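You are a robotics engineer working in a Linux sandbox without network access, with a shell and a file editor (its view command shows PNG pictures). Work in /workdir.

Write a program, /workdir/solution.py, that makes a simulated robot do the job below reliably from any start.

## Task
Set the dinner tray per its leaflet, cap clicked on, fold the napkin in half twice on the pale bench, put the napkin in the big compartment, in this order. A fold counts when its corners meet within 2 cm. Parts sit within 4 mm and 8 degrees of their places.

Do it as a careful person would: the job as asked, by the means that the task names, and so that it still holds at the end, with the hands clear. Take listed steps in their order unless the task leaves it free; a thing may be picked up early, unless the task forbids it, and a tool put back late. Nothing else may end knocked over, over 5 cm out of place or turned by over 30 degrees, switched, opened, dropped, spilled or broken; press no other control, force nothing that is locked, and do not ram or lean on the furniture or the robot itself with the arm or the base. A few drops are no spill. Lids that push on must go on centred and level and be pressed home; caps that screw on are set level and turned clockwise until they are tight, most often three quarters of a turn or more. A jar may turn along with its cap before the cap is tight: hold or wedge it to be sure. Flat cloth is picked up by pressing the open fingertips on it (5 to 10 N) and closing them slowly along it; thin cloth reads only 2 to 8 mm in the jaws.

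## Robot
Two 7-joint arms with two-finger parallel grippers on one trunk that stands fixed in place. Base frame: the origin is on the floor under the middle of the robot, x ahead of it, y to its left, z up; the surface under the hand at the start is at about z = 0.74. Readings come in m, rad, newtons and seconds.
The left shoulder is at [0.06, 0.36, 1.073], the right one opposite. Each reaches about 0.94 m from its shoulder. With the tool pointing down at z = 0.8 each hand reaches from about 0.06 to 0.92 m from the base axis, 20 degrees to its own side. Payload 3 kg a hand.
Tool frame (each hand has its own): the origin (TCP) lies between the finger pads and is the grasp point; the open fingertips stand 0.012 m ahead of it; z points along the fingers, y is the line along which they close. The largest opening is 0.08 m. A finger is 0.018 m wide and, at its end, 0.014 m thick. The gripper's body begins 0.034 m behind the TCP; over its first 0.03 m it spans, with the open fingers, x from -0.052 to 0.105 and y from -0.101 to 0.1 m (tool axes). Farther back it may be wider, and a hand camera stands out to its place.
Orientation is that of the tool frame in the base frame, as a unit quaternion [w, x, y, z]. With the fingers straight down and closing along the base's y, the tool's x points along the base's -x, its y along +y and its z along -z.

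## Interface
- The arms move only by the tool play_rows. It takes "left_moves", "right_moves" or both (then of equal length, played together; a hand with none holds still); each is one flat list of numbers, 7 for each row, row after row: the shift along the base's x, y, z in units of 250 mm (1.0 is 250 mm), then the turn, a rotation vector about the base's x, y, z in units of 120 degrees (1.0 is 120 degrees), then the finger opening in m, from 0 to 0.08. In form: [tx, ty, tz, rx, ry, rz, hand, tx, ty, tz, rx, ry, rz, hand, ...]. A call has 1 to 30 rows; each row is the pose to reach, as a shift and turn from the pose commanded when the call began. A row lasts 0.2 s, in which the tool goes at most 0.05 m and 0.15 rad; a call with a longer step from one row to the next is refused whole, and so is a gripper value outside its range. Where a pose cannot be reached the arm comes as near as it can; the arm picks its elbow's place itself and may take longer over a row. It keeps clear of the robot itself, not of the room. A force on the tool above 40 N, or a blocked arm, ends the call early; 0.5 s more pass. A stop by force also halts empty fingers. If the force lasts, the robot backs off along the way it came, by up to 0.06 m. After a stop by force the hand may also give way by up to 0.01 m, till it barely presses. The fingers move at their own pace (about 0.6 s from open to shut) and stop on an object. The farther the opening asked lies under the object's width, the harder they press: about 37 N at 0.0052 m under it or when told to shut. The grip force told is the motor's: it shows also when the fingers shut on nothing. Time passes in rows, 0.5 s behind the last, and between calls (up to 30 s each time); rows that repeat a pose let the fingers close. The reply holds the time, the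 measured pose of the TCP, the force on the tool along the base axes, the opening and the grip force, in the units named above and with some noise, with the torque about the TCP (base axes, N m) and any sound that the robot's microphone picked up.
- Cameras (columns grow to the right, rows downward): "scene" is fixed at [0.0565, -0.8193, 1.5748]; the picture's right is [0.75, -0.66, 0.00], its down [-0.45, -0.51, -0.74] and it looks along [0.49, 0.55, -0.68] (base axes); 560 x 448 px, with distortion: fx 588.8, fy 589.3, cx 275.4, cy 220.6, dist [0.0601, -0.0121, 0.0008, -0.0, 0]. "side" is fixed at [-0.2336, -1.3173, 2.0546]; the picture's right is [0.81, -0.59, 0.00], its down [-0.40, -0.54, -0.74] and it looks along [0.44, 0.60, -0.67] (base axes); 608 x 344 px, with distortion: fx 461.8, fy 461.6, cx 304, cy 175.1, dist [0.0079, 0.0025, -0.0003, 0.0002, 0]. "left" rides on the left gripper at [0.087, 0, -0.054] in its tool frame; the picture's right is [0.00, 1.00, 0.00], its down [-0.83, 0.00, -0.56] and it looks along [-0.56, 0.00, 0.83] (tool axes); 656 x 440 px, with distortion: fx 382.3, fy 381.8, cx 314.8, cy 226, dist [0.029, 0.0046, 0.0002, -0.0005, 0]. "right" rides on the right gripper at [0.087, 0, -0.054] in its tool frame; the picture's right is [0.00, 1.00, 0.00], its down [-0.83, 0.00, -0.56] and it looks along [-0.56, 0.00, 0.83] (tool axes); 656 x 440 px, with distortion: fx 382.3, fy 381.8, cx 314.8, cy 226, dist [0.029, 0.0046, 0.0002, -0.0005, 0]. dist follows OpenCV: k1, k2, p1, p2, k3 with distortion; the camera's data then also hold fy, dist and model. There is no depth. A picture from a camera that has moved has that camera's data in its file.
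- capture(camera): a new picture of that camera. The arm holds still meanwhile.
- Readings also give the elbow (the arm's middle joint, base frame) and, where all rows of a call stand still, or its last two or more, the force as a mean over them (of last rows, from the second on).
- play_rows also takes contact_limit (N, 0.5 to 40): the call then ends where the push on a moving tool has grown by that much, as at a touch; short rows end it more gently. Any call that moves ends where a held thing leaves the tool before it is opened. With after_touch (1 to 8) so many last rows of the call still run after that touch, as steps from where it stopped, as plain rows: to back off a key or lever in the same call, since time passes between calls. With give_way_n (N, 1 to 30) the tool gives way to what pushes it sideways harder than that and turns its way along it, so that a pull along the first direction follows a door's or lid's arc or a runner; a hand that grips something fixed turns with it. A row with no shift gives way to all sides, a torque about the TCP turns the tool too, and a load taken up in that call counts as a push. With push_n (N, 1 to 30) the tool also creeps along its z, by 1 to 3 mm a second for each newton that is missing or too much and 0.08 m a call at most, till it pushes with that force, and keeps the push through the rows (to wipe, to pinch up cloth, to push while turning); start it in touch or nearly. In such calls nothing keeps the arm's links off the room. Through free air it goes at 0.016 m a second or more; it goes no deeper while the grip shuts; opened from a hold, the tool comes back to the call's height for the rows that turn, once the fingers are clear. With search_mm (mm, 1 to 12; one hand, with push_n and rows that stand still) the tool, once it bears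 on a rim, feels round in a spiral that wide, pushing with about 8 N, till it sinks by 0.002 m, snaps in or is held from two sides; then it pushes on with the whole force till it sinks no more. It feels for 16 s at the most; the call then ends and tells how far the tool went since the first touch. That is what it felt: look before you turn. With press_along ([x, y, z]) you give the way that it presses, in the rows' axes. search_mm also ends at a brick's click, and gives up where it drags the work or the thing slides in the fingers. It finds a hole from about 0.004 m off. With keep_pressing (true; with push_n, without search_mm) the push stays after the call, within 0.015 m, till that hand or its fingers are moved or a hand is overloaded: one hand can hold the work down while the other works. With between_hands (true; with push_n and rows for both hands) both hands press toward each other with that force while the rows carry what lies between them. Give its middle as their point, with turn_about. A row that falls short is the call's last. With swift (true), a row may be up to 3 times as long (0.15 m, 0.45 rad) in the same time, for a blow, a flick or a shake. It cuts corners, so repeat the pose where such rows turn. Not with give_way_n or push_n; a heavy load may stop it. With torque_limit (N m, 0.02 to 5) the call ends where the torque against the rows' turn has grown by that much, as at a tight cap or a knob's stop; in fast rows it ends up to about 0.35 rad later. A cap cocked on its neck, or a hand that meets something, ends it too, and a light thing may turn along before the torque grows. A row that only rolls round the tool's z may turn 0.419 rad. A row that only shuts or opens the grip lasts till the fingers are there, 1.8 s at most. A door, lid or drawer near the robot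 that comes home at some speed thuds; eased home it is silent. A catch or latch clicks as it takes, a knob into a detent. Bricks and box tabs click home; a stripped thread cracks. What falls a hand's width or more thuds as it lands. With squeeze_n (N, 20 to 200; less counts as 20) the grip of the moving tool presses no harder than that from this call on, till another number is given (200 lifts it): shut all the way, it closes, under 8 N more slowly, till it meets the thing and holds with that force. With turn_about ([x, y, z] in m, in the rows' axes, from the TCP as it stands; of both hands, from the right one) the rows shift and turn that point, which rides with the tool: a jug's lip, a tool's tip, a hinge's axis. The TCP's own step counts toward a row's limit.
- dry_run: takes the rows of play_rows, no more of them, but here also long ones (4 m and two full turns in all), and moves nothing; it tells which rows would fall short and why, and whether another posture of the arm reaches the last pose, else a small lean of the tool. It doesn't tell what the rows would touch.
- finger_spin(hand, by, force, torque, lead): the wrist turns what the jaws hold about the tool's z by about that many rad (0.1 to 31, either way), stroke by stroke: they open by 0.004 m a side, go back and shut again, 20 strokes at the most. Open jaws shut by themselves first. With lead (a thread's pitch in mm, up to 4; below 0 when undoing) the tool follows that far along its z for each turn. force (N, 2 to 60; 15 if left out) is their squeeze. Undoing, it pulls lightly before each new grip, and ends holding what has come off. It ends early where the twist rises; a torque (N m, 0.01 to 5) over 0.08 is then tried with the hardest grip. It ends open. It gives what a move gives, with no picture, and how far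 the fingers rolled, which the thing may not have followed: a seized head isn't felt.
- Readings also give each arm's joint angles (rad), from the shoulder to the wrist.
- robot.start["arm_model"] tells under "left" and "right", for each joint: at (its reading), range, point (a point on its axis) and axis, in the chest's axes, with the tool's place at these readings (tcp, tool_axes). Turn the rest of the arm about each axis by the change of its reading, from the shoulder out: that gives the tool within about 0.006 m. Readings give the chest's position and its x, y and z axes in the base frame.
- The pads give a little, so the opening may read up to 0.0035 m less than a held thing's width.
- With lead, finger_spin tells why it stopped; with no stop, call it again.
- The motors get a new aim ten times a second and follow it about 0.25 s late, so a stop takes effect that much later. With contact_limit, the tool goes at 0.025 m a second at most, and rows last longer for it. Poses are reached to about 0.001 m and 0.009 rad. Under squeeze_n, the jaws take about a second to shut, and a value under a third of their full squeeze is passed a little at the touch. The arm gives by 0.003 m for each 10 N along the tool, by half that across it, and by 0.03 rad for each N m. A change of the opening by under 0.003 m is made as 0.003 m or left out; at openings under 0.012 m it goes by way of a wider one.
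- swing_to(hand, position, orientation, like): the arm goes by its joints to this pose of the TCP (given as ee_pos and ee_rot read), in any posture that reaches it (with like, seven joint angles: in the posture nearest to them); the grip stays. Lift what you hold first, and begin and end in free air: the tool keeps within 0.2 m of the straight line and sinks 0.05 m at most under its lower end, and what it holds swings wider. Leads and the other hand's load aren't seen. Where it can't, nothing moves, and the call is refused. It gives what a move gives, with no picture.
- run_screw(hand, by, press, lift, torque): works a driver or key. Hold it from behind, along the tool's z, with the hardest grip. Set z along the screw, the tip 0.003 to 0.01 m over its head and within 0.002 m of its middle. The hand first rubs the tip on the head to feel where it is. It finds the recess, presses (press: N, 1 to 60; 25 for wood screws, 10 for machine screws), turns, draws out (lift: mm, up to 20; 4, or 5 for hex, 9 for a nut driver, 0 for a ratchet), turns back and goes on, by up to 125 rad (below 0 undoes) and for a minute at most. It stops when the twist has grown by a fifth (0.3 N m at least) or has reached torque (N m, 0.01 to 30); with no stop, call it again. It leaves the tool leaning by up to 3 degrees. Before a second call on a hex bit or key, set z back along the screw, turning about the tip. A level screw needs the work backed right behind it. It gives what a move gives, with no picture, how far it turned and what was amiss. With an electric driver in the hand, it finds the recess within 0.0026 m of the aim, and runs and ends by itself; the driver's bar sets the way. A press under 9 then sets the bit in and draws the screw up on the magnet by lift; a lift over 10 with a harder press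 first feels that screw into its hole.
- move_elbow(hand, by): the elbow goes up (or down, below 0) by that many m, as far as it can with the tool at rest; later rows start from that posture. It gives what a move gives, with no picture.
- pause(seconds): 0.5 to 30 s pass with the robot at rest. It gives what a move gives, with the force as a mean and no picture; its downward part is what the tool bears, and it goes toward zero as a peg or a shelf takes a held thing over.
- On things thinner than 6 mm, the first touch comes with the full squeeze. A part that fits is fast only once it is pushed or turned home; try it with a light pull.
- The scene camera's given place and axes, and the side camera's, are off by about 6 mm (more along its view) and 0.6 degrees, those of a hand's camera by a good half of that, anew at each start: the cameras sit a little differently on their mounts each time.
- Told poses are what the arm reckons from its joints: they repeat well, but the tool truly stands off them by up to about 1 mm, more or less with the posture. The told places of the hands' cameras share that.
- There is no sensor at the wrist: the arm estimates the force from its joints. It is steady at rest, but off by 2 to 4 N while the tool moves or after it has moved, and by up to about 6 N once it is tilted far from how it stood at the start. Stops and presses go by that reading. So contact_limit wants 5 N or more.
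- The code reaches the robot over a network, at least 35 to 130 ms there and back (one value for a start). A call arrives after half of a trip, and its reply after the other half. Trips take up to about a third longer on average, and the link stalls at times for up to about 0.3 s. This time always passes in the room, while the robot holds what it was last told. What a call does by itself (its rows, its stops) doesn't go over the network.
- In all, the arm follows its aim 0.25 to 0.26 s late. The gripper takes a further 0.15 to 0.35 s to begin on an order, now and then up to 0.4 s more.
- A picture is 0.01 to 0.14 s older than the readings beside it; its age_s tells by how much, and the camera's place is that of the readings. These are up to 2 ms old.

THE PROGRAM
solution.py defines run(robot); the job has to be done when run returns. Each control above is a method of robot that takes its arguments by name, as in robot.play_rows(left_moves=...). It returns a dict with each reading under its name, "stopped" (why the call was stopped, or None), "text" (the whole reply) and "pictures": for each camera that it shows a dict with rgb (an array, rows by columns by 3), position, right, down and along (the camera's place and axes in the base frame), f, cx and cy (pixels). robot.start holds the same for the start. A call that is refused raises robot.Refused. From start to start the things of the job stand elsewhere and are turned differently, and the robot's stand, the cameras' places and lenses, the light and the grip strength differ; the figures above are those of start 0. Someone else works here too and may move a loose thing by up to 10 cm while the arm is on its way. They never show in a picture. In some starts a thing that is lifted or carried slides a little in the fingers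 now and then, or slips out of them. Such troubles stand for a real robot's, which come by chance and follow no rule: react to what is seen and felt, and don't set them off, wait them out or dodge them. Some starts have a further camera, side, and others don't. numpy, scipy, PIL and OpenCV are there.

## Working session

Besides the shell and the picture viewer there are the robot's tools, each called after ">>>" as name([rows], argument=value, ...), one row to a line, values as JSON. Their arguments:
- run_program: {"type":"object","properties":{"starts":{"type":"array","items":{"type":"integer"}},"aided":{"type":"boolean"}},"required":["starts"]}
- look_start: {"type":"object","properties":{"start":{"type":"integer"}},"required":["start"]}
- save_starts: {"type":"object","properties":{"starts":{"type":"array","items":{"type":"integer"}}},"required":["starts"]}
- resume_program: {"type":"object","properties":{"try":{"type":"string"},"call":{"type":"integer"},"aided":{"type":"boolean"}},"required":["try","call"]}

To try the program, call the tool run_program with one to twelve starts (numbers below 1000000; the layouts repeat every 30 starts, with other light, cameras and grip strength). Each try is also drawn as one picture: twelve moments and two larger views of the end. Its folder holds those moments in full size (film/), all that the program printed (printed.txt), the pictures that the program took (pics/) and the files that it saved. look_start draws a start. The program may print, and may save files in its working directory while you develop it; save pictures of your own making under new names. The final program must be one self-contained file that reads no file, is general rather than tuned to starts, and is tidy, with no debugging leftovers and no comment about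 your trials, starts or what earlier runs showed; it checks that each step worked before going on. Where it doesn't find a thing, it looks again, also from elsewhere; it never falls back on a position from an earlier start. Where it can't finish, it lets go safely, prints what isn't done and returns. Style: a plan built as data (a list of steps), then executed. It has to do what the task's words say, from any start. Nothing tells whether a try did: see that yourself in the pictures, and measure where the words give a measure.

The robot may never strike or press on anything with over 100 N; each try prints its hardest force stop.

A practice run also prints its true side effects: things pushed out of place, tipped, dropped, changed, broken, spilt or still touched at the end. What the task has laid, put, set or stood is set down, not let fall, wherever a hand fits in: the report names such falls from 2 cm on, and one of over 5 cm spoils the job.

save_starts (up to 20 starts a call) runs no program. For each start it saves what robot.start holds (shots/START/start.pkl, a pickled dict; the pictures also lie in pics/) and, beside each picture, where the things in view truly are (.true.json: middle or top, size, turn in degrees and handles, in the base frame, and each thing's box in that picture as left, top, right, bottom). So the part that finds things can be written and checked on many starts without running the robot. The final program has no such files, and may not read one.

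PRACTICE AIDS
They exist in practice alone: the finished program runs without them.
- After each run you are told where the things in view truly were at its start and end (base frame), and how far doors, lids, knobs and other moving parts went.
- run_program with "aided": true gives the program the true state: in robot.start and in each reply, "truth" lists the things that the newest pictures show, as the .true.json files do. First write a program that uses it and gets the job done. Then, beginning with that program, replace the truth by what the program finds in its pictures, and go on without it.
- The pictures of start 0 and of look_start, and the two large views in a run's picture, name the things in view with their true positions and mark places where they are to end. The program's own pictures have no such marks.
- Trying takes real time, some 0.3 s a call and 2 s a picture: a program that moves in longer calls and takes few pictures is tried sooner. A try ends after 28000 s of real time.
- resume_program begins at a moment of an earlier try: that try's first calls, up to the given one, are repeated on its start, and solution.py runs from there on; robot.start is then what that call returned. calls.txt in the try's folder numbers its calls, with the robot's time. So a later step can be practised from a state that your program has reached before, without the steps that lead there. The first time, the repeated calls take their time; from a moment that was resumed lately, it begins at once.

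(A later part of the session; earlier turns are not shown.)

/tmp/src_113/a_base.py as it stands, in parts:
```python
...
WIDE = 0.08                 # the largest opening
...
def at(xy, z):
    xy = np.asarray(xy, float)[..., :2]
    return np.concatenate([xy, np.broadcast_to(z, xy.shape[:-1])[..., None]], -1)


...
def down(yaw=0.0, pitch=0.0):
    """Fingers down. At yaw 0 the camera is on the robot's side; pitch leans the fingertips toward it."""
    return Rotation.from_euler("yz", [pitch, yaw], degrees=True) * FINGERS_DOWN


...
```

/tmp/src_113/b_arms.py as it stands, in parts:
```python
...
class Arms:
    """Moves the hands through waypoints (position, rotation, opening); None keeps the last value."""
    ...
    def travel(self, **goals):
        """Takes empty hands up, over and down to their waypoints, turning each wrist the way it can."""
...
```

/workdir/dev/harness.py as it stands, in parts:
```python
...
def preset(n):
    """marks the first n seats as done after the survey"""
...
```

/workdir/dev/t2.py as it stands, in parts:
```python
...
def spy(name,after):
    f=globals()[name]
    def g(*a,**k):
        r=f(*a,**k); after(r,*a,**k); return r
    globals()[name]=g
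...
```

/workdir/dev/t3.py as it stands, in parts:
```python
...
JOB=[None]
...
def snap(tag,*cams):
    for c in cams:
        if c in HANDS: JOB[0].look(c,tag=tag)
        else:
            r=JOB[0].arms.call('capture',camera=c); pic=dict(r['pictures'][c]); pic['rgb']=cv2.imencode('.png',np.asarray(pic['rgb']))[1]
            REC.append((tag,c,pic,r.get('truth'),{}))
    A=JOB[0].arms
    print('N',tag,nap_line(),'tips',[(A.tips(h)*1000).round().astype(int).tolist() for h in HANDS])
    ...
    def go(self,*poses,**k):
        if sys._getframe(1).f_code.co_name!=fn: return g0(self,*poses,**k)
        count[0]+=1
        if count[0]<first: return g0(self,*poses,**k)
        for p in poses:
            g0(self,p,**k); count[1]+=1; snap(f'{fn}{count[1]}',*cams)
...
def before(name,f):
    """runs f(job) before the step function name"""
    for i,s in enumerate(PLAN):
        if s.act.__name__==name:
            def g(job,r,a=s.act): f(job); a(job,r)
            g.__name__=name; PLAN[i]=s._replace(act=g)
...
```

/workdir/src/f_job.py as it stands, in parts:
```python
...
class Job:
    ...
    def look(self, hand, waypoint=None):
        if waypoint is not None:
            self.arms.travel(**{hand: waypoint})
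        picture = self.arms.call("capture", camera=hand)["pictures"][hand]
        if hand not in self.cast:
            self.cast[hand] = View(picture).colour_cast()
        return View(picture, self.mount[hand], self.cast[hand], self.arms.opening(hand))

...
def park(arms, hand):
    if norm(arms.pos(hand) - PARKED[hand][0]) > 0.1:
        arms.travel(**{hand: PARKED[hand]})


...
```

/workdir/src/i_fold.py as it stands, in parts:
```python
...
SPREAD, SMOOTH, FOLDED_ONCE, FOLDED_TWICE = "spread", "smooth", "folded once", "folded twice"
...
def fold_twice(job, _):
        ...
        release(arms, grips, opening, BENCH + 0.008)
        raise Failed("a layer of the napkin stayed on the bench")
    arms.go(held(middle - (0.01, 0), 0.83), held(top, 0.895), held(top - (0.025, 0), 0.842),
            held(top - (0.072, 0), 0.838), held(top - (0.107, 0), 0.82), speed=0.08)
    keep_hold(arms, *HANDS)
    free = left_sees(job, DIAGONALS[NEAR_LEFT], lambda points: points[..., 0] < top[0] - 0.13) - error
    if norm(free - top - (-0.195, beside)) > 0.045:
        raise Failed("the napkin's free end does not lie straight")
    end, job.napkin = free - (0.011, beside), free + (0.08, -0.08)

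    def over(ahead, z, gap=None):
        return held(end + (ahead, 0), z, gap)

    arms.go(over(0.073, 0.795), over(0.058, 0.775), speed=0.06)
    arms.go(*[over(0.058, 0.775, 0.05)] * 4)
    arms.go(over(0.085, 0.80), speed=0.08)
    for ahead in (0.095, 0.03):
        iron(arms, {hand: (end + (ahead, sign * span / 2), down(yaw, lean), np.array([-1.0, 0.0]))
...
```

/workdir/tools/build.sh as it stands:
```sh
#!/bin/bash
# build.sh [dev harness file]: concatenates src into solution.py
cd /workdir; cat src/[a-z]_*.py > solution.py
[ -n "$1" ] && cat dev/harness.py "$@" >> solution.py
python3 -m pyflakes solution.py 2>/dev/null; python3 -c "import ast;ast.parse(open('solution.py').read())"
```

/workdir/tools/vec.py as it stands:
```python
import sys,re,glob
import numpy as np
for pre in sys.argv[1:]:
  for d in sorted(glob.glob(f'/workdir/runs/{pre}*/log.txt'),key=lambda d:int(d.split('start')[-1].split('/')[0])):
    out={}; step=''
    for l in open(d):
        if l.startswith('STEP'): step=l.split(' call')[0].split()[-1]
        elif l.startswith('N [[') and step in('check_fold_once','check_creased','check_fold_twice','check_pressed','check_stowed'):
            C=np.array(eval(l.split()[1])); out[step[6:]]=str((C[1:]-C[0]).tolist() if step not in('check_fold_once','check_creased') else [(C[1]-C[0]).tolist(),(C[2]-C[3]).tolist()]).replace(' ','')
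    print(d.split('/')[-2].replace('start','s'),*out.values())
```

View /workdir/view/out.png

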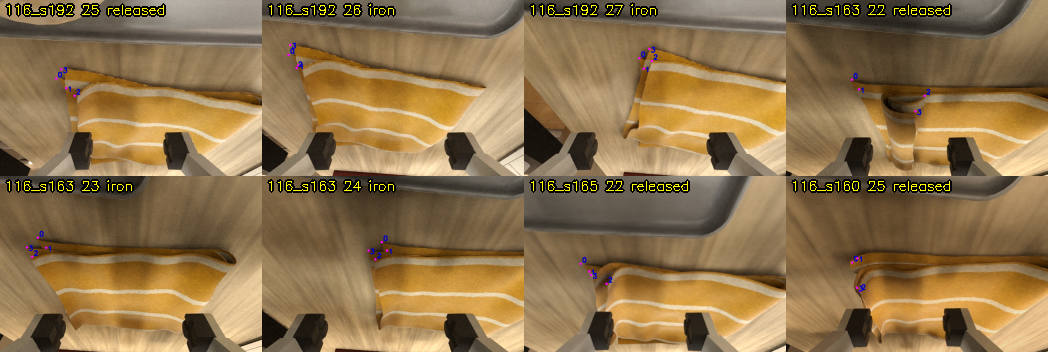

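```bash
cd /workdir; python3 - <<'E'
p='src/i_fold.py'; s=open(p).read()
s=s.replace('''    end, job.napkin = free - (0.011, beside), free + (0.08, -0.08)
''','''    aside = free[1] - beside - top[1]       # the loose end swings out by half as much again as the hands move
    end, job.napkin = np.array([free[0] - 0.010, top[1] + 0.0075 + aside / 1.5]), free + (0.08, -0.08)
''')
open(p,'w').write(s)
E
cat > dev/x.py <<'E'
preset(7)
spy('iron',lambda r,*a: snap('iron','left'))
spy('hang_over',lambda r,*a: print('HANG'))
def _cal(job):
    if job.tried[SPREAD]>1: return
    park(job.arms,'right')
    job.arms.travel(left=(at(job.prep,0.94),down(-80),WIDE))
    for yaw,z in((10,.94),(-80,.94),(-170,.94),(-170,.88),(-80,.88),(10,.88)):
        job.arms.go({'left':(at(job.prep,z),down(yaw))}); job.look('left',tag='cal')
before('spread',_cal)
_g=Arms.go
def _go(self,*poses,**k):
    f=sys._getframe(1).f_code.co_name
    if f=='fold_twice' and len(poses)==5:
        _g(self,*poses,**k); JOB[0].look('right',tag='freeR'); return
    _g(self,*poses,**k)
    if f=='fold_twice' and len(poses)==4 and not k: snap('released','left')
Arms.go=_go
E
tools/build.sh dev/t2.py dev/t3.py dev/x.py | grep -v "may be undefined\|imported but\|redefinition"
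```

```text
(no output)
```

>>> run_program(starts=[153,154,155,156,157,159,164,166,168,170,197,212], aided=true)

```text
start 153: the program ran to its end; ended at 324 s after 142 calls; force stops 0; side effects: none; picture: runs/117_start153/film.png
truly, at the start (base frame, m): tea cup middle [0.434, 0.193, 0.78], turned -90.0 degrees; dipping dish middle [0.434, 0.111, 0.757], turned -90.0 degrees; vinegar flask middle [0.433, 0.035, 0.779], turned -90.0 degrees; tea cup lid middle [0.512, 0.152, 0.758], turned -90.0 degrees; walnut chopstick middle [0.345, 0.113, 0.759], turned -90.0 degrees; walnut chopstick middle [0.379, 0.113, 0.759], turned -90.0 degrees; flask cap middle [0.512, 0.062, 0.754], turned -90.0 degrees; napkin middle [0.672, 0.264, 0.757], its own corners [[0.613, 0.327, 0.741], [0.594, 0.187, 0.741], [0.751, 0.198, 0.741], [0.734, 0.344, 0.741]], 25% lying open; pale bench top [0.696, -0.25, 0.74], turned -90.0 degrees; big compartment top [0.576, -0.525, 0.745], turned -90.0 degrees; bamboo peg middle [0.553, 0.525, 0.791], turned -90.0 degrees; bamboo peg middle [0.597, 0.525, 0.791], turned -90.0 degrees; bamboo peg middle [0.509, 0.525, 0.791], turned -90.0 degrees; bamboo peg middle [0.465, 0.525, 0.791], turned -90.0 degrees; grey prep tray middle [0.437, 0.113, 0.748], turned -90.0 degrees; bamboo peg middle [0.553, 0.57, 0.791], turned -90.0 degrees
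truly, at the end (base frame, m): tea cup middle [0.434, 0.193, 0.78], turned -90.0 degrees; dipping dish middle [0.434, 0.111, 0.757], turned -90.0 degrees; vinegar flask middle [0.433, 0.035, 0.779], turned -90.0 degrees; tea cup lid middle [0.512, 0.152, 0.758], turned -90.0 degrees; walnut chopstick middle [0.345, 0.113, 0.759], turned -90.0 degrees; walnut chopstick middle [0.379, 0.113, 0.759], turned -90.0 degrees; flask cap middle [0.512, 0.062, 0.754], turned -90.0 degrees; napkin middle [0.573, -0.534, 0.75], its own corners [[0.497, -0.453, 0.747], [0.502, -0.459, 0.746], [0.501, -0.455, 0.753], [0.5, -0.451, 0.753]], 26% lying open; pale bench top [0.696, -0.25, 0.74], turned -90.0 degrees; big compartment top [0.576, -0.525, 0.745], turned -90.0 degrees; dinner tray middle [0.521, -0.525, 0.748], turned -90.0 degrees; bamboo peg middle [0.465, 0.525, 0.791], turned -90.0 degrees; bamboo peg middle [0.509, 0.525, 0.791], turned -90.0 degrees; bamboo peg middle [0.465, 0.57, 0.791], turned -90.0 degrees; bamboo peg middle [0.553, 0.525, 0.791], turned -90.0 degrees; bamboo peg middle [0.509, 0.57, 0.791], turned -90.0 degrees

start 154: the program ran to its end; ended at 320 s after 140 calls; force stops 0; side effects: none; picture: runs/117_start154/film.png
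truly, at the start (base frame, m): tea cup middle [0.45, 0.17, 0.78], turned -92.0 degrees; dipping dish middle [0.447, 0.088, 0.757], turned -92.0 degrees; vinegar flask middle [0.444, 0.012, 0.779], turned -92.0 degrees; tea cup lid middle [0.526, 0.127, 0.758], turned -92.0 degrees; walnut chopstick middle [0.358, 0.093, 0.759], turned -92.0 degrees; walnut chopstick middle [0.392, 0.092, 0.759], turned -92.0 degrees; flask cap middle [0.523, 0.037, 0.754], turned -92.0 degrees; napkin middle [0.672, 0.265, 0.757], its own corners [[0.613, 0.327, 0.741], [0.594, 0.187, 0.741], [0.751, 0.199, 0.741], [0.734, 0.344, 0.741]], 25% lying open; pale bench top [0.696, -0.25, 0.74], turned -90.0 degrees; big compartment top [0.576, -0.525, 0.745], turned -90.0 degrees; dinner tray leaflet middle [0.847, -0.306, 0.873], turned -97.0 degrees; grey prep tray middle [0.45, 0.09, 0.748], turned -92.0 degrees; bamboo peg middle [0.597, 0.525, 0.791], turned -90.0 degrees; bamboo peg middle [0.553, 0.525, 0.791], turned -90.0 degrees; chopstick cup middle [0.686, 0.548, 0.79], turned -90.0 degrees; bamboo peg middle [0.597, 0.57, 0.791], turned -90.0 degrees
truly, at the end (base frame, m): tea cup middle [0.45, 0.17, 0.78], turned -92.0 degrees; dipping dish middle [0.447, 0.088, 0.757], turned -92.0 degrees; vinegar flask middle [0.444, 0.012, 0.779], turned -92.0 degrees; tea cup lid middle [0.526, 0.127, 0.758], turned -92.0 degrees; walnut chopstick middle [0.358, 0.093, 0.759], turned -92.0 degrees; walnut chopstick middle [0.392, 0.092, 0.759], turned -92.0 degrees; flask cap middle [0.523, 0.037, 0.754], turned -92.0 degrees; napkin middle [0.574, -0.533, 0.75], its own corners [[0.496, -0.454, 0.746], [0.501, -0.46, 0.746], [0.5, -0.458, 0.754], [0.499, -0.453, 0.755]],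 26% lying open; pale bench top [0.696, -0.25, 0.74], turned -90.0 degrees; big compartment top [0.576, -0.525, 0.745], turned -90.0 degrees; dinner tray middle [0.521, -0.525, 0.748], turned -90.0 degrees; dinner tray leaflet middle [0.847, -0.306, 0.873], turned -97.0 degrees

start 155: the program ran to its end; ended at 314 s after 138 calls; force stops 0; side effects: none; picture: runs/117_start155/film.png
truly, at the start (base frame, m): tea cup middle [0.445, 0.169, 0.78], turned -91.0 degrees; dipping dish middle [0.443, 0.087, 0.757], turned -91.0 degrees; vinegar flask middle [0.442, 0.011, 0.779], turned -91.0 degrees; tea cup lid middle [0.522, 0.128, 0.758], turned -91.0 degrees; walnut chopstick middle [0.355, 0.09, 0.759], turned -91.0 degrees; walnut chopstick middle [0.389, 0.09, 0.759], turned -91.0 degrees; flask cap middle [0.521, 0.038, 0.754], turned -91.0 degrees; napkin middle [0.672, 0.265, 0.757], its own corners [[0.613, 0.327, 0.741], [0.594, 0.187, 0.741], [0.751, 0.199, 0.741], [0.734, 0.344, 0.741]], 25% lying open; pale bench top [0.696, -0.25, 0.74], turned -90.0 degrees; big compartment top [0.576, -0.525, 0.745], turned -90.0 degrees; dinner tray leaflet middle [0.857, -0.282, 0.873], turned -105.0 degrees; dinner tray middle [0.521, -0.525, 0.748], turned -90.0 degrees; grey prep tray middle [0.447, 0.089, 0.748], turned -91.0 degrees; bamboo peg middle [0.509, 0.525, 0.791], turned -90.0 degrees; bamboo peg middle [0.553, 0.525, 0.791], turned -90.0 degrees; bamboo peg middle [0.465, 0.525, 0.791], turned -90.0 degrees
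truly, at the end (base frame, m): tea cup middle [0.445, 0.169, 0.78], turned -91.0 degrees; dipping dish middle [0.443, 0.087, 0.757], turned -91.0 degrees; vinegar flask middle [0.442, 0.011, 0.779], turned -92.0 degrees; tea cup lid middle [0.522, 0.128, 0.758], turned -91.0 degrees; walnut chopstick middle [0.355, 0.09, 0.759], turned -91.0 degrees; walnut chopstick middle [0.389, 0.09, 0.759], turned -91.0 degrees; flask cap middle [0.521, 0.038, 0.754], turned -91.0 degrees; napkin middle [0.585, -0.531, 0.749], its own corners [[0.528, -0.43, 0.749], [0.535, -0.434, 0.748], [0.53, -0.447, 0.756], [0.524, -0.446, 0.747]], 27% lying open; pale bench top [0.696, -0.25, 0.74], turned -90.0 degrees; big compartment top [0.576, -0.525, 0.745], turned -90.0 degrees; dinner tray middle [0.521, -0.525, 0.748], turned -90.0 degrees; bamboo peg middle [0.465, 0.525, 0.791], turned -90.0 degrees; bamboo peg middle [0.509, 0.525, 0.791], turned -90.0 degrees; bamboo peg middle [0.465, 0.57, 0.791], turned -90.0 degrees; bamboo peg middle [0.553, 0.525, 0.791], turned -90.0 degrees; bamboo peg middle [0.509, 0.57, 0.791], turned -90.0 degrees

start 156: the program ran to its end; ended at 317 s after 140 calls; force stops 0; side effects: none; picture: runs/117_start156/film.png
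truly, at the start (base frame, m): tea cup middle [0.442, 0.18, 0.78], turned -86.0 degrees; dipping dish middle [0.449, 0.098, 0.757], turned -86.0 degrees; vinegar flask middle [0.455, 0.022, 0.779], turned -86.0 degrees; tea cup lid middle [0.523, 0.146, 0.758], turned -86.0 degrees; walnut chopstick middle [0.36, 0.093, 0.759], turned -86.0 degrees; walnut chopstick middle [0.394, 0.096, 0.759], turned -86.0 degrees; flask cap middle [0.53, 0.057, 0.754], turned -86.0 degrees; napkin middle [0.672, 0.265, 0.757], its own corners [[0.613, 0.327, 0.741], [0.594, 0.187, 0.741], [0.751, 0.199, 0.741], [0.734, 0.344, 0.741]], 25% lying open; pale bench top [0.696, -0.25, 0.74], turned -90.0 degrees; big compartment top [0.576, -0.525, 0.745], turned -90.0 degrees; grey prep tray middle [0.451, 0.1, 0.748], turned -86.0 degrees; dinner tray leaflet middle [0.823, -0.16, 0.873], turned -88.0 degrees; bamboo peg middle [0.553, 0.525, 0.791], turned -90.0 degrees; bamboo peg middle [0.509, 0.525, 0.791], turned -90.0 degrees; bamboo peg middle [0.597, 0.525, 0.791], turned -90.0 degrees; bamboo peg middle [0.465, 0.525, 0.791], turned -90.0 degrees
truly, at the end (base frame, m): tea cup middle [0.442, 0.18, 0.78], turned -86.0 degrees; dipping dish middle [0.449, 0.098, 0.757], turned -86.0 degrees; vinegar flask middle [0.455, 0.022, 0.779], turned -86.0 degrees; tea cup lid middle [0.523, 0.146, 0.758], turned -86.0 degrees; walnut chopstick middle [0.36, 0.093, 0.759], turned -86.0 degrees; walnut chopstick middle [0.394, 0.096, 0.759], turned -86.0 degrees; flask cap middle [0.53, 0.057, 0.754], turned -86.0 degrees; napkin middle [0.589, -0.522, 0.75], its own corners [[0.531, -0.42, 0.748], [0.534, -0.428, 0.746], [0.544, -0.437, 0.756], [0.536, -0.432, 0.757]], 26%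 lying open; pale bench top [0.696, -0.25, 0.74], turned -90.0 degrees; big compartment top [0.576, -0.525, 0.745], turned -90.0 degrees; dinner tray middle [0.521, -0.525, 0.748], turned -90.0 degrees; bamboo peg middle [0.465, 0.525, 0.791], turned -90.0 degrees; bamboo peg middle [0.597, 0.525, 0.791], turned -90.0 degrees; peg block middle [0.531, 0.548, 0.749], turned -90.0 degrees; chopstick cup middle [0.686, 0.548, 0.79], turned -90.0 degrees; dinner tray leaflet middle [0.823, -0.16, 0.873], turned -88.0 degrees

start 157: the program ran to its end; ended at 490 s after 216 calls; force stops 0; side effects: none; picture: runs/117_start157/film.png
truly, at the start (base frame, m): tea cup middle [0.453, 0.169, 0.78], turned -91.0 degrees; dipping dish middle [0.451, 0.087, 0.757], turned -91.0 degrees; vinegar flask middle [0.449, 0.011, 0.779], turned -91.0 degrees; tea cup lid middle [0.53, 0.127, 0.758], turned -91.0 degrees; walnut chopstick middle [0.362, 0.091, 0.759], turned -91.0 degrees; walnut chopstick middle [0.396, 0.09, 0.759], turned -91.0 degrees; flask cap middle [0.528, 0.037, 0.754], turned -91.0 degrees; napkin middle [0.672, 0.265, 0.757], its own corners [[0.613, 0.327, 0.741], [0.594, 0.187, 0.741], [0.751, 0.199, 0.741], [0.734, 0.344, 0.741]], 25% lying open; pale bench top [0.696, -0.25, 0.74], turned -90.0 degrees; big compartment top [0.576, -0.525, 0.745], turned -90.0 degrees; grey prep tray middle [0.454, 0.089, 0.748], turned -91.0 degrees; bamboo peg middle [0.509, 0.525, 0.791], turned -90.0 degrees; bamboo peg middle [0.465, 0.525, 0.791], turned -90.0 degrees; bamboo peg middle [0.553, 0.525, 0.791], turned -90.0 degrees; bamboo peg middle [0.597, 0.525, 0.791], turned -90.0 degrees; dinner tray leaflet middle [0.846,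 -0.253, 0.873], turned -84.0 degrees
truly, at the end (base frame, m): tea cup middle [0.453, 0.169, 0.78], turned -91.0 degrees; dipping dish middle [0.451, 0.087, 0.757], turned -91.0 degrees; vinegar flask middle [0.449, 0.011, 0.779], turned -92.0 degrees; tea cup lid middle [0.53, 0.127, 0.758], turned -91.0 degrees; walnut chopstick middle [0.362, 0.091, 0.759], turned -91.0 degrees; walnut chopstick middle [0.396, 0.09, 0.759], turned -91.0 degrees; flask cap middle [0.528, 0.037, 0.754], turned -91.0 degrees; napkin middle [0.579, -0.531, 0.749], its own corners [[0.541, -0.475, 0.753], [0.522, -0.436, 0.755], [0.521, -0.452, 0.757], [0.516, -0.449, 0.755]], 27% lying open; pale bench top [0.696, -0.25, 0.74], turned -90.0 degrees; big compartment top [0.576, -0.525, 0.745], turned -90.0 degrees; dinner tray middle [0.521, -0.525, 0.748], turned -90.0 degrees; bamboo peg middle [0.465, 0.525, 0.791], turned -90.0 degrees; bamboo peg middle [0.509, 0.525, 0.791], turned -90.0 degrees; bamboo peg middle [0.465, 0.57, 0.791], turned -90.0 degrees; bamboo peg middle [0.553, 0.525, 0.791], turned -90.0 degrees; bamboo peg middle [0.509, 0.57, 0.791], turned -90.0 degrees

start 159: the program ran to its end; ended at 334 s after 140 calls; force stops 0; side effects: none; picture: runs/117_start159/film.png
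truly, at the start (base frame, m): tea cup middle [0.429, 0.186, 0.78], turned -89.0 degrees; dipping dish middle [0.43, 0.104, 0.757], turned -89.0 degrees; vinegar flask middle [0.431, 0.028, 0.779], turned -89.0 degrees; tea cup lid middle [0.507, 0.147, 0.758], turned -89.0 degrees; walnut chopstick middle [0.341, 0.105, 0.759], turned -89.0 degrees; walnut chopstick middle [0.375, 0.105, 0.759], turned -89.0 degrees; flask cap middle [0.508, 0.057, 0.754], turned -89.0 degrees; napkin middle [0.672, 0.265, 0.757], its own corners [[0.613, 0.327, 0.741], [0.594, 0.187, 0.741], [0.751, 0.199, 0.741], [0.734, 0.344, 0.741]], 25% lying open; pale bench top [0.696, -0.25, 0.74], turned -90.0 degrees; big compartment top [0.576, -0.525, 0.745], turned -90.0 degrees; grey prep tray middle [0.433, 0.106, 0.748], turned -89.0 degrees; bamboo peg middle [0.509, 0.525, 0.791], turned -90.0 degrees; bamboo peg middle [0.553, 0.525, 0.791], turned -90.0 degrees; bamboo peg middle [0.465, 0.525, 0.791], turned -90.0 degrees; bamboo peg middle [0.597, 0.525, 0.791], turned -90.0 degrees; dinner tray middle [0.521, -0.525, 0.748], turned -90.0 degrees
truly, at the end (base frame, m): tea cup middle [0.429, 0.186, 0.78], turned -89.0 degrees; dipping dish middle [0.43, 0.104, 0.757], turned -89.0 degrees; vinegar flask middle [0.431, 0.028, 0.779], turned -89.0 degrees; tea cup lid middle [0.507, 0.147, 0.758], turned -89.0 degrees; walnut chopstick middle [0.341, 0.105, 0.759], turned -89.0 degrees; walnut chopstick middle [0.375, 0.105, 0.759], turned -89.0 degrees; flask cap middle [0.508, 0.057, 0.754], turned -89.0 degrees; napkin middle [0.582, -0.533, 0.753], its own corners [[0.508, -0.454, 0.746], [0.511, -0.461, 0.746], [0.512, -0.454, 0.755], [0.512, -0.452, 0.754]],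 23% lying open; pale bench top [0.696, -0.25, 0.74], turned -90.0 degrees; big compartment top [0.576, -0.525, 0.745], turned -90.0 degrees; dinner tray middle [0.521, -0.525, 0.748], turned -90.0 degrees; bamboo peg middle [0.553, 0.525, 0.791], turned -90.0 degrees; bamboo peg middle [0.597, 0.525, 0.791], turned -90.0 degrees; bamboo peg middle [0.597, 0.57, 0.791], turned -90.0 degrees; peg block middle [0.531, 0.548, 0.749], turned -90.0 degrees; dinner tray leaflet middle [0.87, -0.243, 0.873], turned -84.0 degrees

start 164: the program ran to its end; ended at 350 s after 158 calls; force stops 0; side effects: none; picture: runs/117_start164/film.png
truly, at the start (base frame, m): tea cup middle [0.455, 0.173, 0.78], turned -91.0 degrees; dipping dish middle [0.453, 0.091, 0.757], turned -91.0 degrees; vinegar flask middle [0.451, 0.015, 0.779], turned -91.0 degrees; tea cup lid middle [0.532, 0.131, 0.758], turned -91.0 degrees; walnut chopstick middle [0.364, 0.095, 0.759], turned -91.0 degrees; walnut chopstick middle [0.398, 0.094, 0.759], turned -91.0 degrees; flask cap middle [0.53, 0.041, 0.754], turned -91.0 degrees; napkin middle [0.672, 0.265, 0.757], its own corners [[0.613, 0.327, 0.741], [0.594, 0.187, 0.741], [0.751, 0.199, 0.741], [0.734, 0.344, 0.741]], 25% lying open; pale bench top [0.696, -0.25, 0.74], turned -90.0 degrees; big compartment top [0.576, -0.525, 0.745], turned -90.0 degrees; dinner tray leaflet middle [0.82, -0.353, 0.873], turned -93.0 degrees; grey prep tray middle [0.456, 0.093, 0.748], turned -91.0 degrees; bamboo peg middle [0.597, 0.525, 0.791], turned -90.0 degrees; bamboo peg middle [0.553, 0.525, 0.791], turned -90.0 degrees; bamboo peg middle [0.509, 0.525, 0.791], turned -90.0 degrees; dinner tray middle [0.521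, -0.525, 0.748], turned -90.0 degrees
truly, at the end (base frame, m): tea cup middle [0.455, 0.173, 0.78], turned -91.0 degrees; dipping dish middle [0.453, 0.091, 0.757], turned -91.0 degrees; vinegar flask middle [0.451, 0.015, 0.779], turned -91.0 degrees; tea cup lid middle [0.532, 0.131, 0.758], turned -91.0 degrees; walnut chopstick middle [0.364, 0.095, 0.759], turned -91.0 degrees; walnut chopstick middle [0.398, 0.094, 0.759], turned -91.0 degrees; flask cap middle [0.53, 0.041, 0.754], turned -91.0 degrees; napkin middle [0.58, -0.532, 0.752], its own corners [[0.507, -0.447, 0.747], [0.514, -0.451, 0.746], [0.516, -0.452, 0.753], [0.513, -0.445, 0.753]], 25% lying open; pale bench top [0.696, -0.25, 0.74], turned -90.0 degrees; big compartment top [0.576, -0.525, 0.745], turned -90.0 degrees; dinner tray middle [0.521, -0.525, 0.748], turned -90.0 degrees; dinner tray leaflet middle [0.82, -0.353, 0.873], turned -93.0 degrees

start 166: the program ran to its end; ended at 391 s after 163 calls; force stops 0; side effects: none; picture: runs/117_start166/film.png
truly, at the start (base frame, m): tea cup middle [0.453, 0.199, 0.78], turned -95.0 degrees; dipping dish middle [0.447, 0.118, 0.757], turned -95.0 degrees; vinegar flask middle [0.44, 0.042, 0.779], turned -95.0 degrees; tea cup lid middle [0.528, 0.153, 0.758], turned -95.0 degrees; walnut chopstick middle [0.358, 0.127, 0.759], turned -95.0 degrees; walnut chopstick middle [0.392, 0.124, 0.759], turned -95.0 degrees; flask cap middle [0.52, 0.064, 0.754], turned -95.0 degrees; napkin middle [0.672, 0.264, 0.757], its own corners [[0.613, 0.327, 0.741], [0.594, 0.187, 0.741], [0.751, 0.198, 0.741], [0.734, 0.344, 0.741]], 25% lying open; pale bench top [0.696, -0.25, 0.74], turned -90.0 degrees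; big compartment top [0.576, -0.525, 0.745], turned -90.0 degrees; dinner tray leaflet middle [0.867, -0.318, 0.873], turned -89.0 degrees; grey prep tray middle [0.45, 0.119, 0.748], turned -95.0 degrees; bamboo peg middle [0.597, 0.525, 0.791], turned -90.0 degrees; bamboo peg middle [0.553, 0.525, 0.791], turned -90.0 degrees; bamboo peg middle [0.509, 0.525, 0.791], turned -90.0 degrees; dinner tray middle [0.521, -0.525, 0.748], turned -90.0 degrees
truly, at the end (base frame, m): tea cup middle [0.453, 0.199, 0.78], turned -95.0 degrees; dipping dish middle [0.447, 0.118, 0.757], turned -95.0 degrees; vinegar flask middle [0.44, 0.042, 0.779], turned -95.0 degrees; tea cup lid middle [0.528, 0.153, 0.758], turned -95.0 degrees; walnut chopstick middle [0.358, 0.127, 0.759], turned -95.0 degrees; walnut chopstick middle [0.392, 0.124, 0.759], turned -95.0 degrees; flask cap middle [0.52, 0.064, 0.754], turned -95.0 degrees; napkin middle [0.58, -0.528, 0.75], its own corners [[0.509, -0.445, 0.746], [0.513, -0.448, 0.746], [0.515, -0.447, 0.756], [0.515, -0.441, 0.756]], 26% lying open; pale bench top [0.696, -0.25, 0.74], turned -90.0 degrees; big compartment top [0.576, -0.525, 0.745], turned -90.0 degrees; dinner tray middle [0.521, -0.525, 0.748], turned -90.0 degrees; bamboo peg middle [0.465, 0.525, 0.791], turned -90.0 degrees; bamboo peg middle [0.509, 0.525, 0.791], turned -90.0 degrees; bamboo peg middle [0.465, 0.57, 0.791], turned -90.0 degrees; bamboo peg middle [0.553, 0.525, 0.791], turned -90.0 degrees; dinner tray leaflet middle [0.867, -0.318, 0.873], turned -89.0 degrees

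start 168: the program ran to its end; ended at 327 s after 143 calls; force stops 0; side effects: none; picture: runs/117_start168/film.png
truly, at the start (base frame, m): tea cup middle [0.45, 0.168, 0.78], turned -96.0 degrees; dipping dish middle [0.442, 0.087, 0.757], turned -96.0 degrees; vinegar flask middle [0.434, 0.011, 0.779], turned -96.0 degrees; tea cup lid middle [0.524, 0.121, 0.758], turned -96.0 degrees; walnut chopstick middle [0.354, 0.098, 0.759], turned -96.0 degrees; walnut chopstick middle [0.388, 0.094, 0.759], turned -96.0 degrees; flask cap middle [0.515, 0.031, 0.754], turned -96.0 degrees; napkin middle [0.672, 0.264, 0.757], its own corners [[0.613, 0.327, 0.741], [0.594, 0.187, 0.741], [0.751, 0.198, 0.741], [0.734, 0.344, 0.741]], 25% lying open; pale bench top [0.696, -0.25, 0.74], turned -90.0 degrees; big compartment top [0.576, -0.525, 0.745], turned -90.0 degrees; grey prep tray middle [0.445, 0.089, 0.748], turned -96.0 degrees; dinner tray leaflet middle [0.81, -0.287, 0.873], turned -89.0 degrees; bamboo peg middle [0.509, 0.525, 0.791], turned -90.0 degrees; bamboo peg middle [0.553, 0.525, 0.791], turned -90.0 degrees; bamboo peg middle [0.465, 0.525, 0.791], turned -90.0 degrees; bamboo peg middle [0.597, 0.525, 0.791], turned -90.0 degrees
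truly, at the end (base frame, m): tea cup middle [0.45, 0.168, 0.78], turned -96.0 degrees; dipping dish middle [0.442, 0.087, 0.757], turned -96.0 degrees; vinegar flask middle [0.434, 0.011, 0.779], turned -96.0 degrees; tea cup lid middle [0.524, 0.121, 0.758], turned -96.0 degrees; walnut chopstick middle [0.354, 0.098, 0.759], turned -96.0 degrees; walnut chopstick middle [0.388, 0.094, 0.759], turned -96.0 degrees; flask cap middle [0.515, 0.031, 0.754], turned -96.0 degrees; napkin middle [0.575, -0.529, 0.749], its own corners [[0.499, -0.445, 0.746], [0.506, -0.45, 0.746], [0.504, -0.453, 0.754], [0.502, -0.447, 0.754]], 26% lying open; pale bench top [0.696, -0.25, 0.74], turned -90.0 degrees; big compartment top [0.576, -0.525, 0.745], turned -90.0 degrees; dinner tray middle [0.521, -0.525, 0.748], turned -90.0 degrees; bamboo peg middle [0.465, 0.525, 0.791], turned -90.0 degrees; bamboo peg middle [0.509, 0.525, 0.791], turned -90.0 degrees; dinner tray leaflet middle [0.81, -0.287, 0.873], turned -89.0 degrees; bamboo peg middle [0.465, 0.57, 0.791], turned -90.0 degrees; bamboo peg middle [0.553, 0.525, 0.791], turned -90.0 degrees

start 170: the program ran to its end; ended at 314 s after 140 calls; force stops 0; side effects: none; picture: runs/117_start170/film.png
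truly, at the start (base frame, m): tea cup middle [0.495, 0.222, 0.78], turned -86.0 degrees; dipping dish middle [0.5, 0.14, 0.757], turned -86.0 degrees; vinegar flask middle [0.505, 0.064, 0.779], turned -86.0 degrees; tea cup lid middle [0.576, 0.187, 0.758], turned -86.0 degrees; walnut chopstick middle [0.411, 0.137, 0.759], turned -86.0 degrees; walnut chopstick middle [0.445, 0.139, 0.759], turned -86.0 degrees; flask cap middle [0.581, 0.097, 0.754], turned -86.0 degrees; napkin middle [0.722, 0.315, 0.757], its own corners [[0.663, 0.377, 0.741], [0.644, 0.237, 0.741], [0.801, 0.249, 0.741], [0.784, 0.394, 0.741]], 25% lying open; pale bench top [0.746, -0.2, 0.74], turned -90.0 degrees; big compartment top [0.626, -0.475, 0.745], turned -90.0 degrees; grey prep tray middle [0.503, 0.142, 0.748], turned -86.0 degrees; dinner tray leaflet middle [0.927, -0.195, 0.873], turned -108.0 degrees; bamboo peg middle [0.515, 0.575, 0.791], turned -90.0 degrees; bamboo peg middle [0.559, 0.575, 0.791], turned -90.0 degrees; bamboo peg middle [0.603, 0.575, 0.791], turned -90.0 degrees; bamboo peg middle [0.647, 0.575, 0.791], turned -90.0 degrees
truly, at the end (base frame, m): tea cup middle [0.495, 0.222, 0.78], turned -86.0 degrees; dipping dish middle [0.5, 0.14, 0.757], turned -86.0 degrees; vinegar flask middle [0.505, 0.064, 0.779], turned -86.0 degrees; tea cup lid middle [0.576, 0.187, 0.758], turned -86.0 degrees; walnut chopstick middle [0.411, 0.137, 0.759], turned -86.0 degrees; walnut chopstick middle [0.445, 0.139, 0.759], turned -86.0 degrees; flask cap middle [0.581, 0.097, 0.754], turned -86.0 degrees; napkin middle [0.623, -0.482, 0.749], its own corners [[0.548, -0.401, 0.746], [0.554, -0.405, 0.746], [0.555, -0.402, 0.755], [0.553, -0.397, 0.755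]], 27% lying open; pale bench top [0.746, -0.2, 0.74], turned -90.0 degrees; big compartment top [0.626, -0.475, 0.745], turned -90.0 degrees; dinner tray middle [0.571, -0.475, 0.748], turned -90.0 degrees; bamboo peg middle [0.515, 0.575, 0.791], turned -90.0 degrees; bamboo peg middle [0.559, 0.575, 0.791], turned -90.0 degrees; bamboo peg middle [0.515, 0.62, 0.791], turned -90.0 degrees; bamboo peg middle [0.603, 0.575, 0.791], turned -90.0 degrees; bamboo peg middle [0.559, 0.62, 0.791], turned -90.0 degrees

start 197: the program ran to its end; ended at 315 s after 138 calls; force stops 0; side effects: none; picture: runs/117_start197/film.png
truly, at the start (base frame, m): tea cup middle [0.431, 0.167, 0.78], turned -90.0 degrees; dipping dish middle [0.432, 0.085, 0.757], turned -90.0 degrees; vinegar flask middle [0.432, 0.009, 0.779], turned -90.0 degrees; tea cup lid middle [0.509, 0.127, 0.758], turned -90.0 degrees; walnut chopstick middle [0.343, 0.086, 0.759], turned -90.0 degrees; walnut chopstick middle [0.377, 0.086, 0.759], turned -90.0 degrees; flask cap middle [0.51, 0.037, 0.754], turned -90.0 degrees; napkin middle [0.672, 0.265, 0.757], its own corners [[0.613, 0.327, 0.741], [0.594, 0.187, 0.741], [0.751, 0.199, 0.741], [0.734, 0.344, 0.741]], 25% lying open; pale bench top [0.696, -0.25, 0.74], turned -90.0 degrees; big compartment top [0.576, -0.525, 0.745], turned -90.0 degrees; dinner tray leaflet middle [0.77, -0.17, 0.873], turned -93.0 degrees; grey prep tray middle [0.435, 0.087, 0.748], turned -90.0 degrees; dinner tray middle [0.521, -0.525, 0.748], turned -90.0 degrees; bamboo peg middle [0.465, 0.525, 0.791], turned -90.0 degrees; bamboo peg middle [0.509, 0.525, 0.791], turned -90.0 degrees; bamboo peg middle [0.553, 0.525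, 0.791], turned -90.0 degrees
truly, at the end (base frame, m): tea cup middle [0.431, 0.167, 0.78], turned -90.0 degrees; dipping dish middle [0.432, 0.085, 0.757], turned -90.0 degrees; vinegar flask middle [0.378, -0.017, 0.763], turned -70.0 degrees; tea cup lid middle [0.509, 0.127, 0.758], turned -90.0 degrees; walnut chopstick middle [0.336, 0.086, 0.758], turned -98.0 degrees; walnut chopstick middle [0.404, 0.049, 0.77], turned -136.0 degrees; flask cap middle [0.51, 0.037, 0.754], turned -90.0 degrees; napkin middle [0.576, -0.54, 0.752], its own corners [[0.489, -0.476, 0.746], [0.499, -0.479, 0.746], [0.495, -0.464, 0.751], [0.493, -0.465, 0.751]], 26% lying open; pale bench top [0.696, -0.25, 0.74], turned -90.0 degrees; big compartment top [0.576, -0.525, 0.745], turned -90.0 degrees; dinner tray middle [0.521, -0.525, 0.748], turned -90.0 degrees; bamboo peg middle [0.465, 0.525, 0.791], turned -90.0 degrees; bamboo peg middle [0.509, 0.525, 0.791], turned -90.0 degrees; bamboo peg middle [0.553, 0.525, 0.791], turned -90.0 degrees; bamboo peg middle [0.509, 0.57, 0.791], turned -90.0 degrees; bamboo peg middle [0.597, 0.525, 0.791], turned -90.0 degrees

start 212: the program ran to its end; ended at 380 s after 165 calls; force stops 0; side effects: none; picture: runs/117_start212/film.png
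truly, at the start (base frame, m): tea cup middle [0.449, 0.182, 0.78], turned -95.0 degrees; dipping dish middle [0.442, 0.1, 0.757], turned -95.0 degrees; vinegar flask middle [0.435, 0.024, 0.779], turned -95.0 degrees; tea cup lid middle [0.523, 0.135, 0.758], turned -95.0 degrees; walnut chopstick middle [0.353, 0.109, 0.759], turned -95.0 degrees; walnut chopstick middle [0.387, 0.107, 0.759], turned -95.0 degrees; flask cap middle [0.515, 0.045, 0.754], turned -95.0 degrees; napkin middle [0.672, 0.264, 0.757], its own corners [[0.613, 0.327, 0.741], [0.594, 0.187, 0.741], [0.751, 0.198, 0.741], [0.734, 0.344, 0.741]], 25% lying open; pale bench top [0.696, -0.25, 0.74], turned -90.0 degrees; big compartment top [0.576, -0.525, 0.745], turned -90.0 degrees; grey prep tray middle [0.445, 0.102, 0.748], turned -95.0 degrees; dinner tray leaflet middle [0.768, -0.142, 0.873], turned -82.0 degrees; bamboo peg middle [0.509, 0.525, 0.791], turned -90.0 degrees; bamboo peg middle [0.553, 0.525, 0.791], turned -90.0 degrees; bamboo peg middle [0.465, 0.525, 0.791], turned -90.0 degrees; bamboo peg middle [0.597, 0.525, 0.791], turned -90.0 degrees
truly, at the end (base frame, m): tea cup middle [0.449, 0.182, 0.78], turned -95.0 degrees; dipping dish middle [0.442, 0.1, 0.757], turned -95.0 degrees; vinegar flask middle [0.369, 0.003, 0.763], turned 84.0 degrees; tea cup lid middle [0.523, 0.135, 0.758], turned -95.0 degrees; walnut chopstick middle [0.343, 0.112, 0.758], turned -108.0 degrees; walnut chopstick middle [0.378, 0.099, 0.776], turned -116.0 degrees; flask cap middle [0.515, 0.045, 0.754], turned -95.0 degrees; napkin middle [0.573, -0.531, 0.75], its own corners [[0.493, -0.453, 0.748], [0.501, -0.459, 0.747], [0.5, -0.456, 0.756], [0.493, -0.454, 0.755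]], 26% lying open; pale bench top [0.696, -0.25, 0.74], turned -90.0 degrees; big compartment top [0.576, -0.525, 0.745], turned -90.0 degrees; dinner tray middle [0.521, -0.525, 0.748], turned -90.0 degrees; bamboo peg middle [0.465, 0.525, 0.791], turned -90.0 degrees; bamboo peg middle [0.509, 0.525, 0.791], turned -90.0 degrees; bamboo peg middle [0.465, 0.57, 0.791], turned -90.0 degrees; bamboo peg middle [0.553, 0.525, 0.791], turned -90.0 degrees; bamboo peg middle [0.509, 0.57, 0.791], turned -90.0 degrees
```

```bash
cd /workdir; python3 tools/sum.py 117; python3 tools/vec.py 117; python3 tools/ly.py 117 | cut -c1-6,45-
```

```text
117_s153 sp 0.96/.90; sm 0.99/.94; F1 9,7; F2 20; pr 19; END 11
117_s154 sp 0.95/.90; sm 1.0/.94; F1 10,8; F2 15; pr 13; END 12
117_s155 sp 0.95/.90; sm 0.99/.94; F1 9,8; F2 17; pr 15; END 18
117_s156 sp 0.94/.90; sm 0.99/.94; F1 10,9; F2 20; pr 18; END 23
117_s157 sp 0.94/.89; sm 0.97/.92; HANG; sm 0.99/.93; sm 0.98/.93; HANG; sm 0.99/.93; F1 38,7; F2 40; pr 40; END 43
117_s159 sp 0.97/.91; sm 1.0/.94; F1 10,4; F2 21; pr 17; END 12
117_s164 sp 0.96/.90; sm 1.0/.94; sm 0.99/.94; F1 9,9; F2 15; pr 13; END 12
117_s166 sp 0.93/.88; sm 0.99/.92; HANG; sm 1.0/.95; F1 8,7; F2 16; pr 16; END 12
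117_s168 sp 0.96/.89; sm 1.0/.94; F1 13,8; F2 19; pr 17; END 12
117_s170 sp 0.94/.88; sm 0.99/.94; F1 10,7; F2 21; pr 21; END 12
117_s197 sp 0.91/.86; sm 1.0/.94; F1 13,9; F2 22; pr 22; END 16
117_s212 sp 0.91/.85; sm 0.98/.91; HANG; sm 1.0/.95; F1 13,12; F2 18; pr 17; END 12
117_s153 [[5,-7,-1],[4,-6,-1]] [[4,-8,-1],[9,5,9],[5,10,8]] [[4,-8,-1],[8,5,4],[4,10,4]] [[5,-6,-1],[4,-2,6],[3,2,6]]
117_s154 [[6,-8,-2],[4,-7,-1]] [[5,-8,0],[9,-3,12],[6,1,11]] [[4,-8,0],[7,-4,9],[4,1,9]] [[5,-6,0],[4,-4,8],[3,1,9]]
117_s155 [[7,-5,-1],[5,-6,-1]] [[6,-5,-1],[9,-9,12],[1,-7,1]] [[6,-5,0],[7,-8,10],[1,-6,1]] [[7,-4,-1],[2,-17,7],[-4,-16,-2]]
117_s156 [[5,-8,-2],[5,-7,-1]] [[4,-8,-1],[11,-13,11],[8,-8,10]] [[5,-7,-1],[10,-12,9],[8,-7,9]] [[3,-8,-2],[13,-17,8],[5,-12,9]]
117_s157 [[-33,18,0],[4,-6,-1]] [[-28,28,0],[-25,23,3],[-27,26,3]] [[-28,28,0],[-26,22,1],[-28,25,1]] [[-19,39,2],[-20,23,4],[-25,26,2]]
117_s159 [[4,-9,-2],[2,-3,-1]] [[2,-10,-1],[12,3,12],[8,5,10]] [[2,-10,0],[10,4,4],[7,6,4]] [[3,-7,0],[4,0,9],[4,2,8]]
117_s164 [[7,-6,0],[5,-8,-1]] [[7,-5,0],[11,0,10],[8,5,9]] [[7,-5,-1],[10,0,6],[7,6,6]] [[7,-4,-1],[9,-5,6],[6,2,6]]
117_s166 [[2,-8,0],[3,-6,-1]] [[4,-5,0],[11,3,11],[8,8,9]] [[4,-6,0],[11,2,10],[7,7,8]] [[4,-3,0],[6,-2,10],[6,4,10]]
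117_s168 [[7,-11,-2],[5,-6,-1]] [[6,-10,0],[10,-2,13],[7,5,11]] [[5,-10,0],[7,-2,6],[5,5,7]] [[7,-5,0],[5,-8,8],[3,-2,8]]
117_s170 [[3,-10,1],[3,-6,-1]] [[5,-10,0],[13,6,9],[8,11,3]] [[4,-10,0],[11,6,6],[7,11,3]] [[6,-4,0],[7,-1,9],[5,4,9]]
117_s197 [[2,-12,4],[5,-8,-1]] [[4,-12,0],[10,3,7],[8,8,7]] [[4,-12,0],[9,4,4],[7,9,4]] [[10,-3,0],[6,12,5],[4,11,5]]
117_s212 [[7,-11,1],[7,-10,-1]] [[7,-11,-1],[6,-2,11],[1,2,10]] [[7,-10,-1],[4,-1,7],[0,3,7]] [[8,-6,-1],[7,-3,8],[0,-1,7]]
_s153  c3-h2 [ 1 16] c0 swerve 22 free-c0 [-2 4] err [4 3] h3-h2 [-49 23] h3-c0 [ 46 -15] c3-h3 [-36 25] c3-c0 [ 5 10]
_s154  c3-h2 [ 1 16] c0 swerve 19 free-c0 [-3 -5] err [ 3 -2] h3-h2 [-47 18] h3-c0 [ 47 -20] c3-h3 [-36 14] c3-c0 [6 1]
_s155  c3-h2 [1 2] c0 swerve 26 free-c0 [ 1 -2] err [8 0] h3-h2 [-53 21] h3-c0 [ 44 -22] c3-h3 [-36 16] c3-c0 [ 1 -7]
_s156 ] c3-h2 [ 2 15] c0 swerve 26 free-c0 [2 0] err [6 2] h3-h2 [-45 26] h3-c0 [ 50 -20] c3-h3 [-36  8] c3-c0 [ 8 -8]
_s157 ] c3-h2 [ 1 12] c0 swerve 35 free-c0 [-32 20] err [2 2] h3-h2 [-48  5] h3-c0 [16 11] c3-h3 [-37 14] c3-c0 [-27 26]
_s159 ] c3-h2 [ 1 15] c0 swerve 14 free-c0 [-1 -3] err [4 0] h3-h2 [-43 28] h3-c0 [ 47 -20] c3-h3 [-32 30] c3-c0 [8 5]
_s164  c3-h2 [ 1 17] c0 swerve 20 free-c0 [-2 0] err [0 4] h3-h2 [-50 18] h3-c0 [ 49 -19] c3-h3 [-36 16] c3-c0 [8 5]
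_s166  c3-h2 [ 1 15] c0 swerve 18 free-c0 [4 0] err [8 2] h3-h2 [-46 19] h3-c0 [ 48 -15] c3-h3 [-33 19] c3-c0 [8 8]
_s168 ] c3-h2 [ 2 17] c0 swerve 24 free-c0 [-4 -4] err [ 2 -3] h3-h2 [-50 23] h3-c0 [ 48 -21] c3-h3 [-36 26] c3-c0 [7 5]
_s170 ] c3-h2 [ 1 15] c0 swerve 19 free-c0 [-1 1] err [0 0] h3-h2 [-45 23] h3-c0 [ 51 -16] c3-h3 [-37 22] c3-c0 [ 8 11]
_s197  c3-h2 [ 0 16] c0 swerve 17 free-c0 [2 3] err [5 1] h3-h2 [-49 20] h3-c0 [ 48 -16] c3-h3 [-33 26] c3-c0 [8 8]
_s212  c3-h2 [ 1 14] c0 swerve 17 free-c0 [-2 1] err [ 5 -2] h3-h2 [-52 21] h3-c0 [ 45 -14] c3-h3 [-38 17] c3-c0 [1 2]
```

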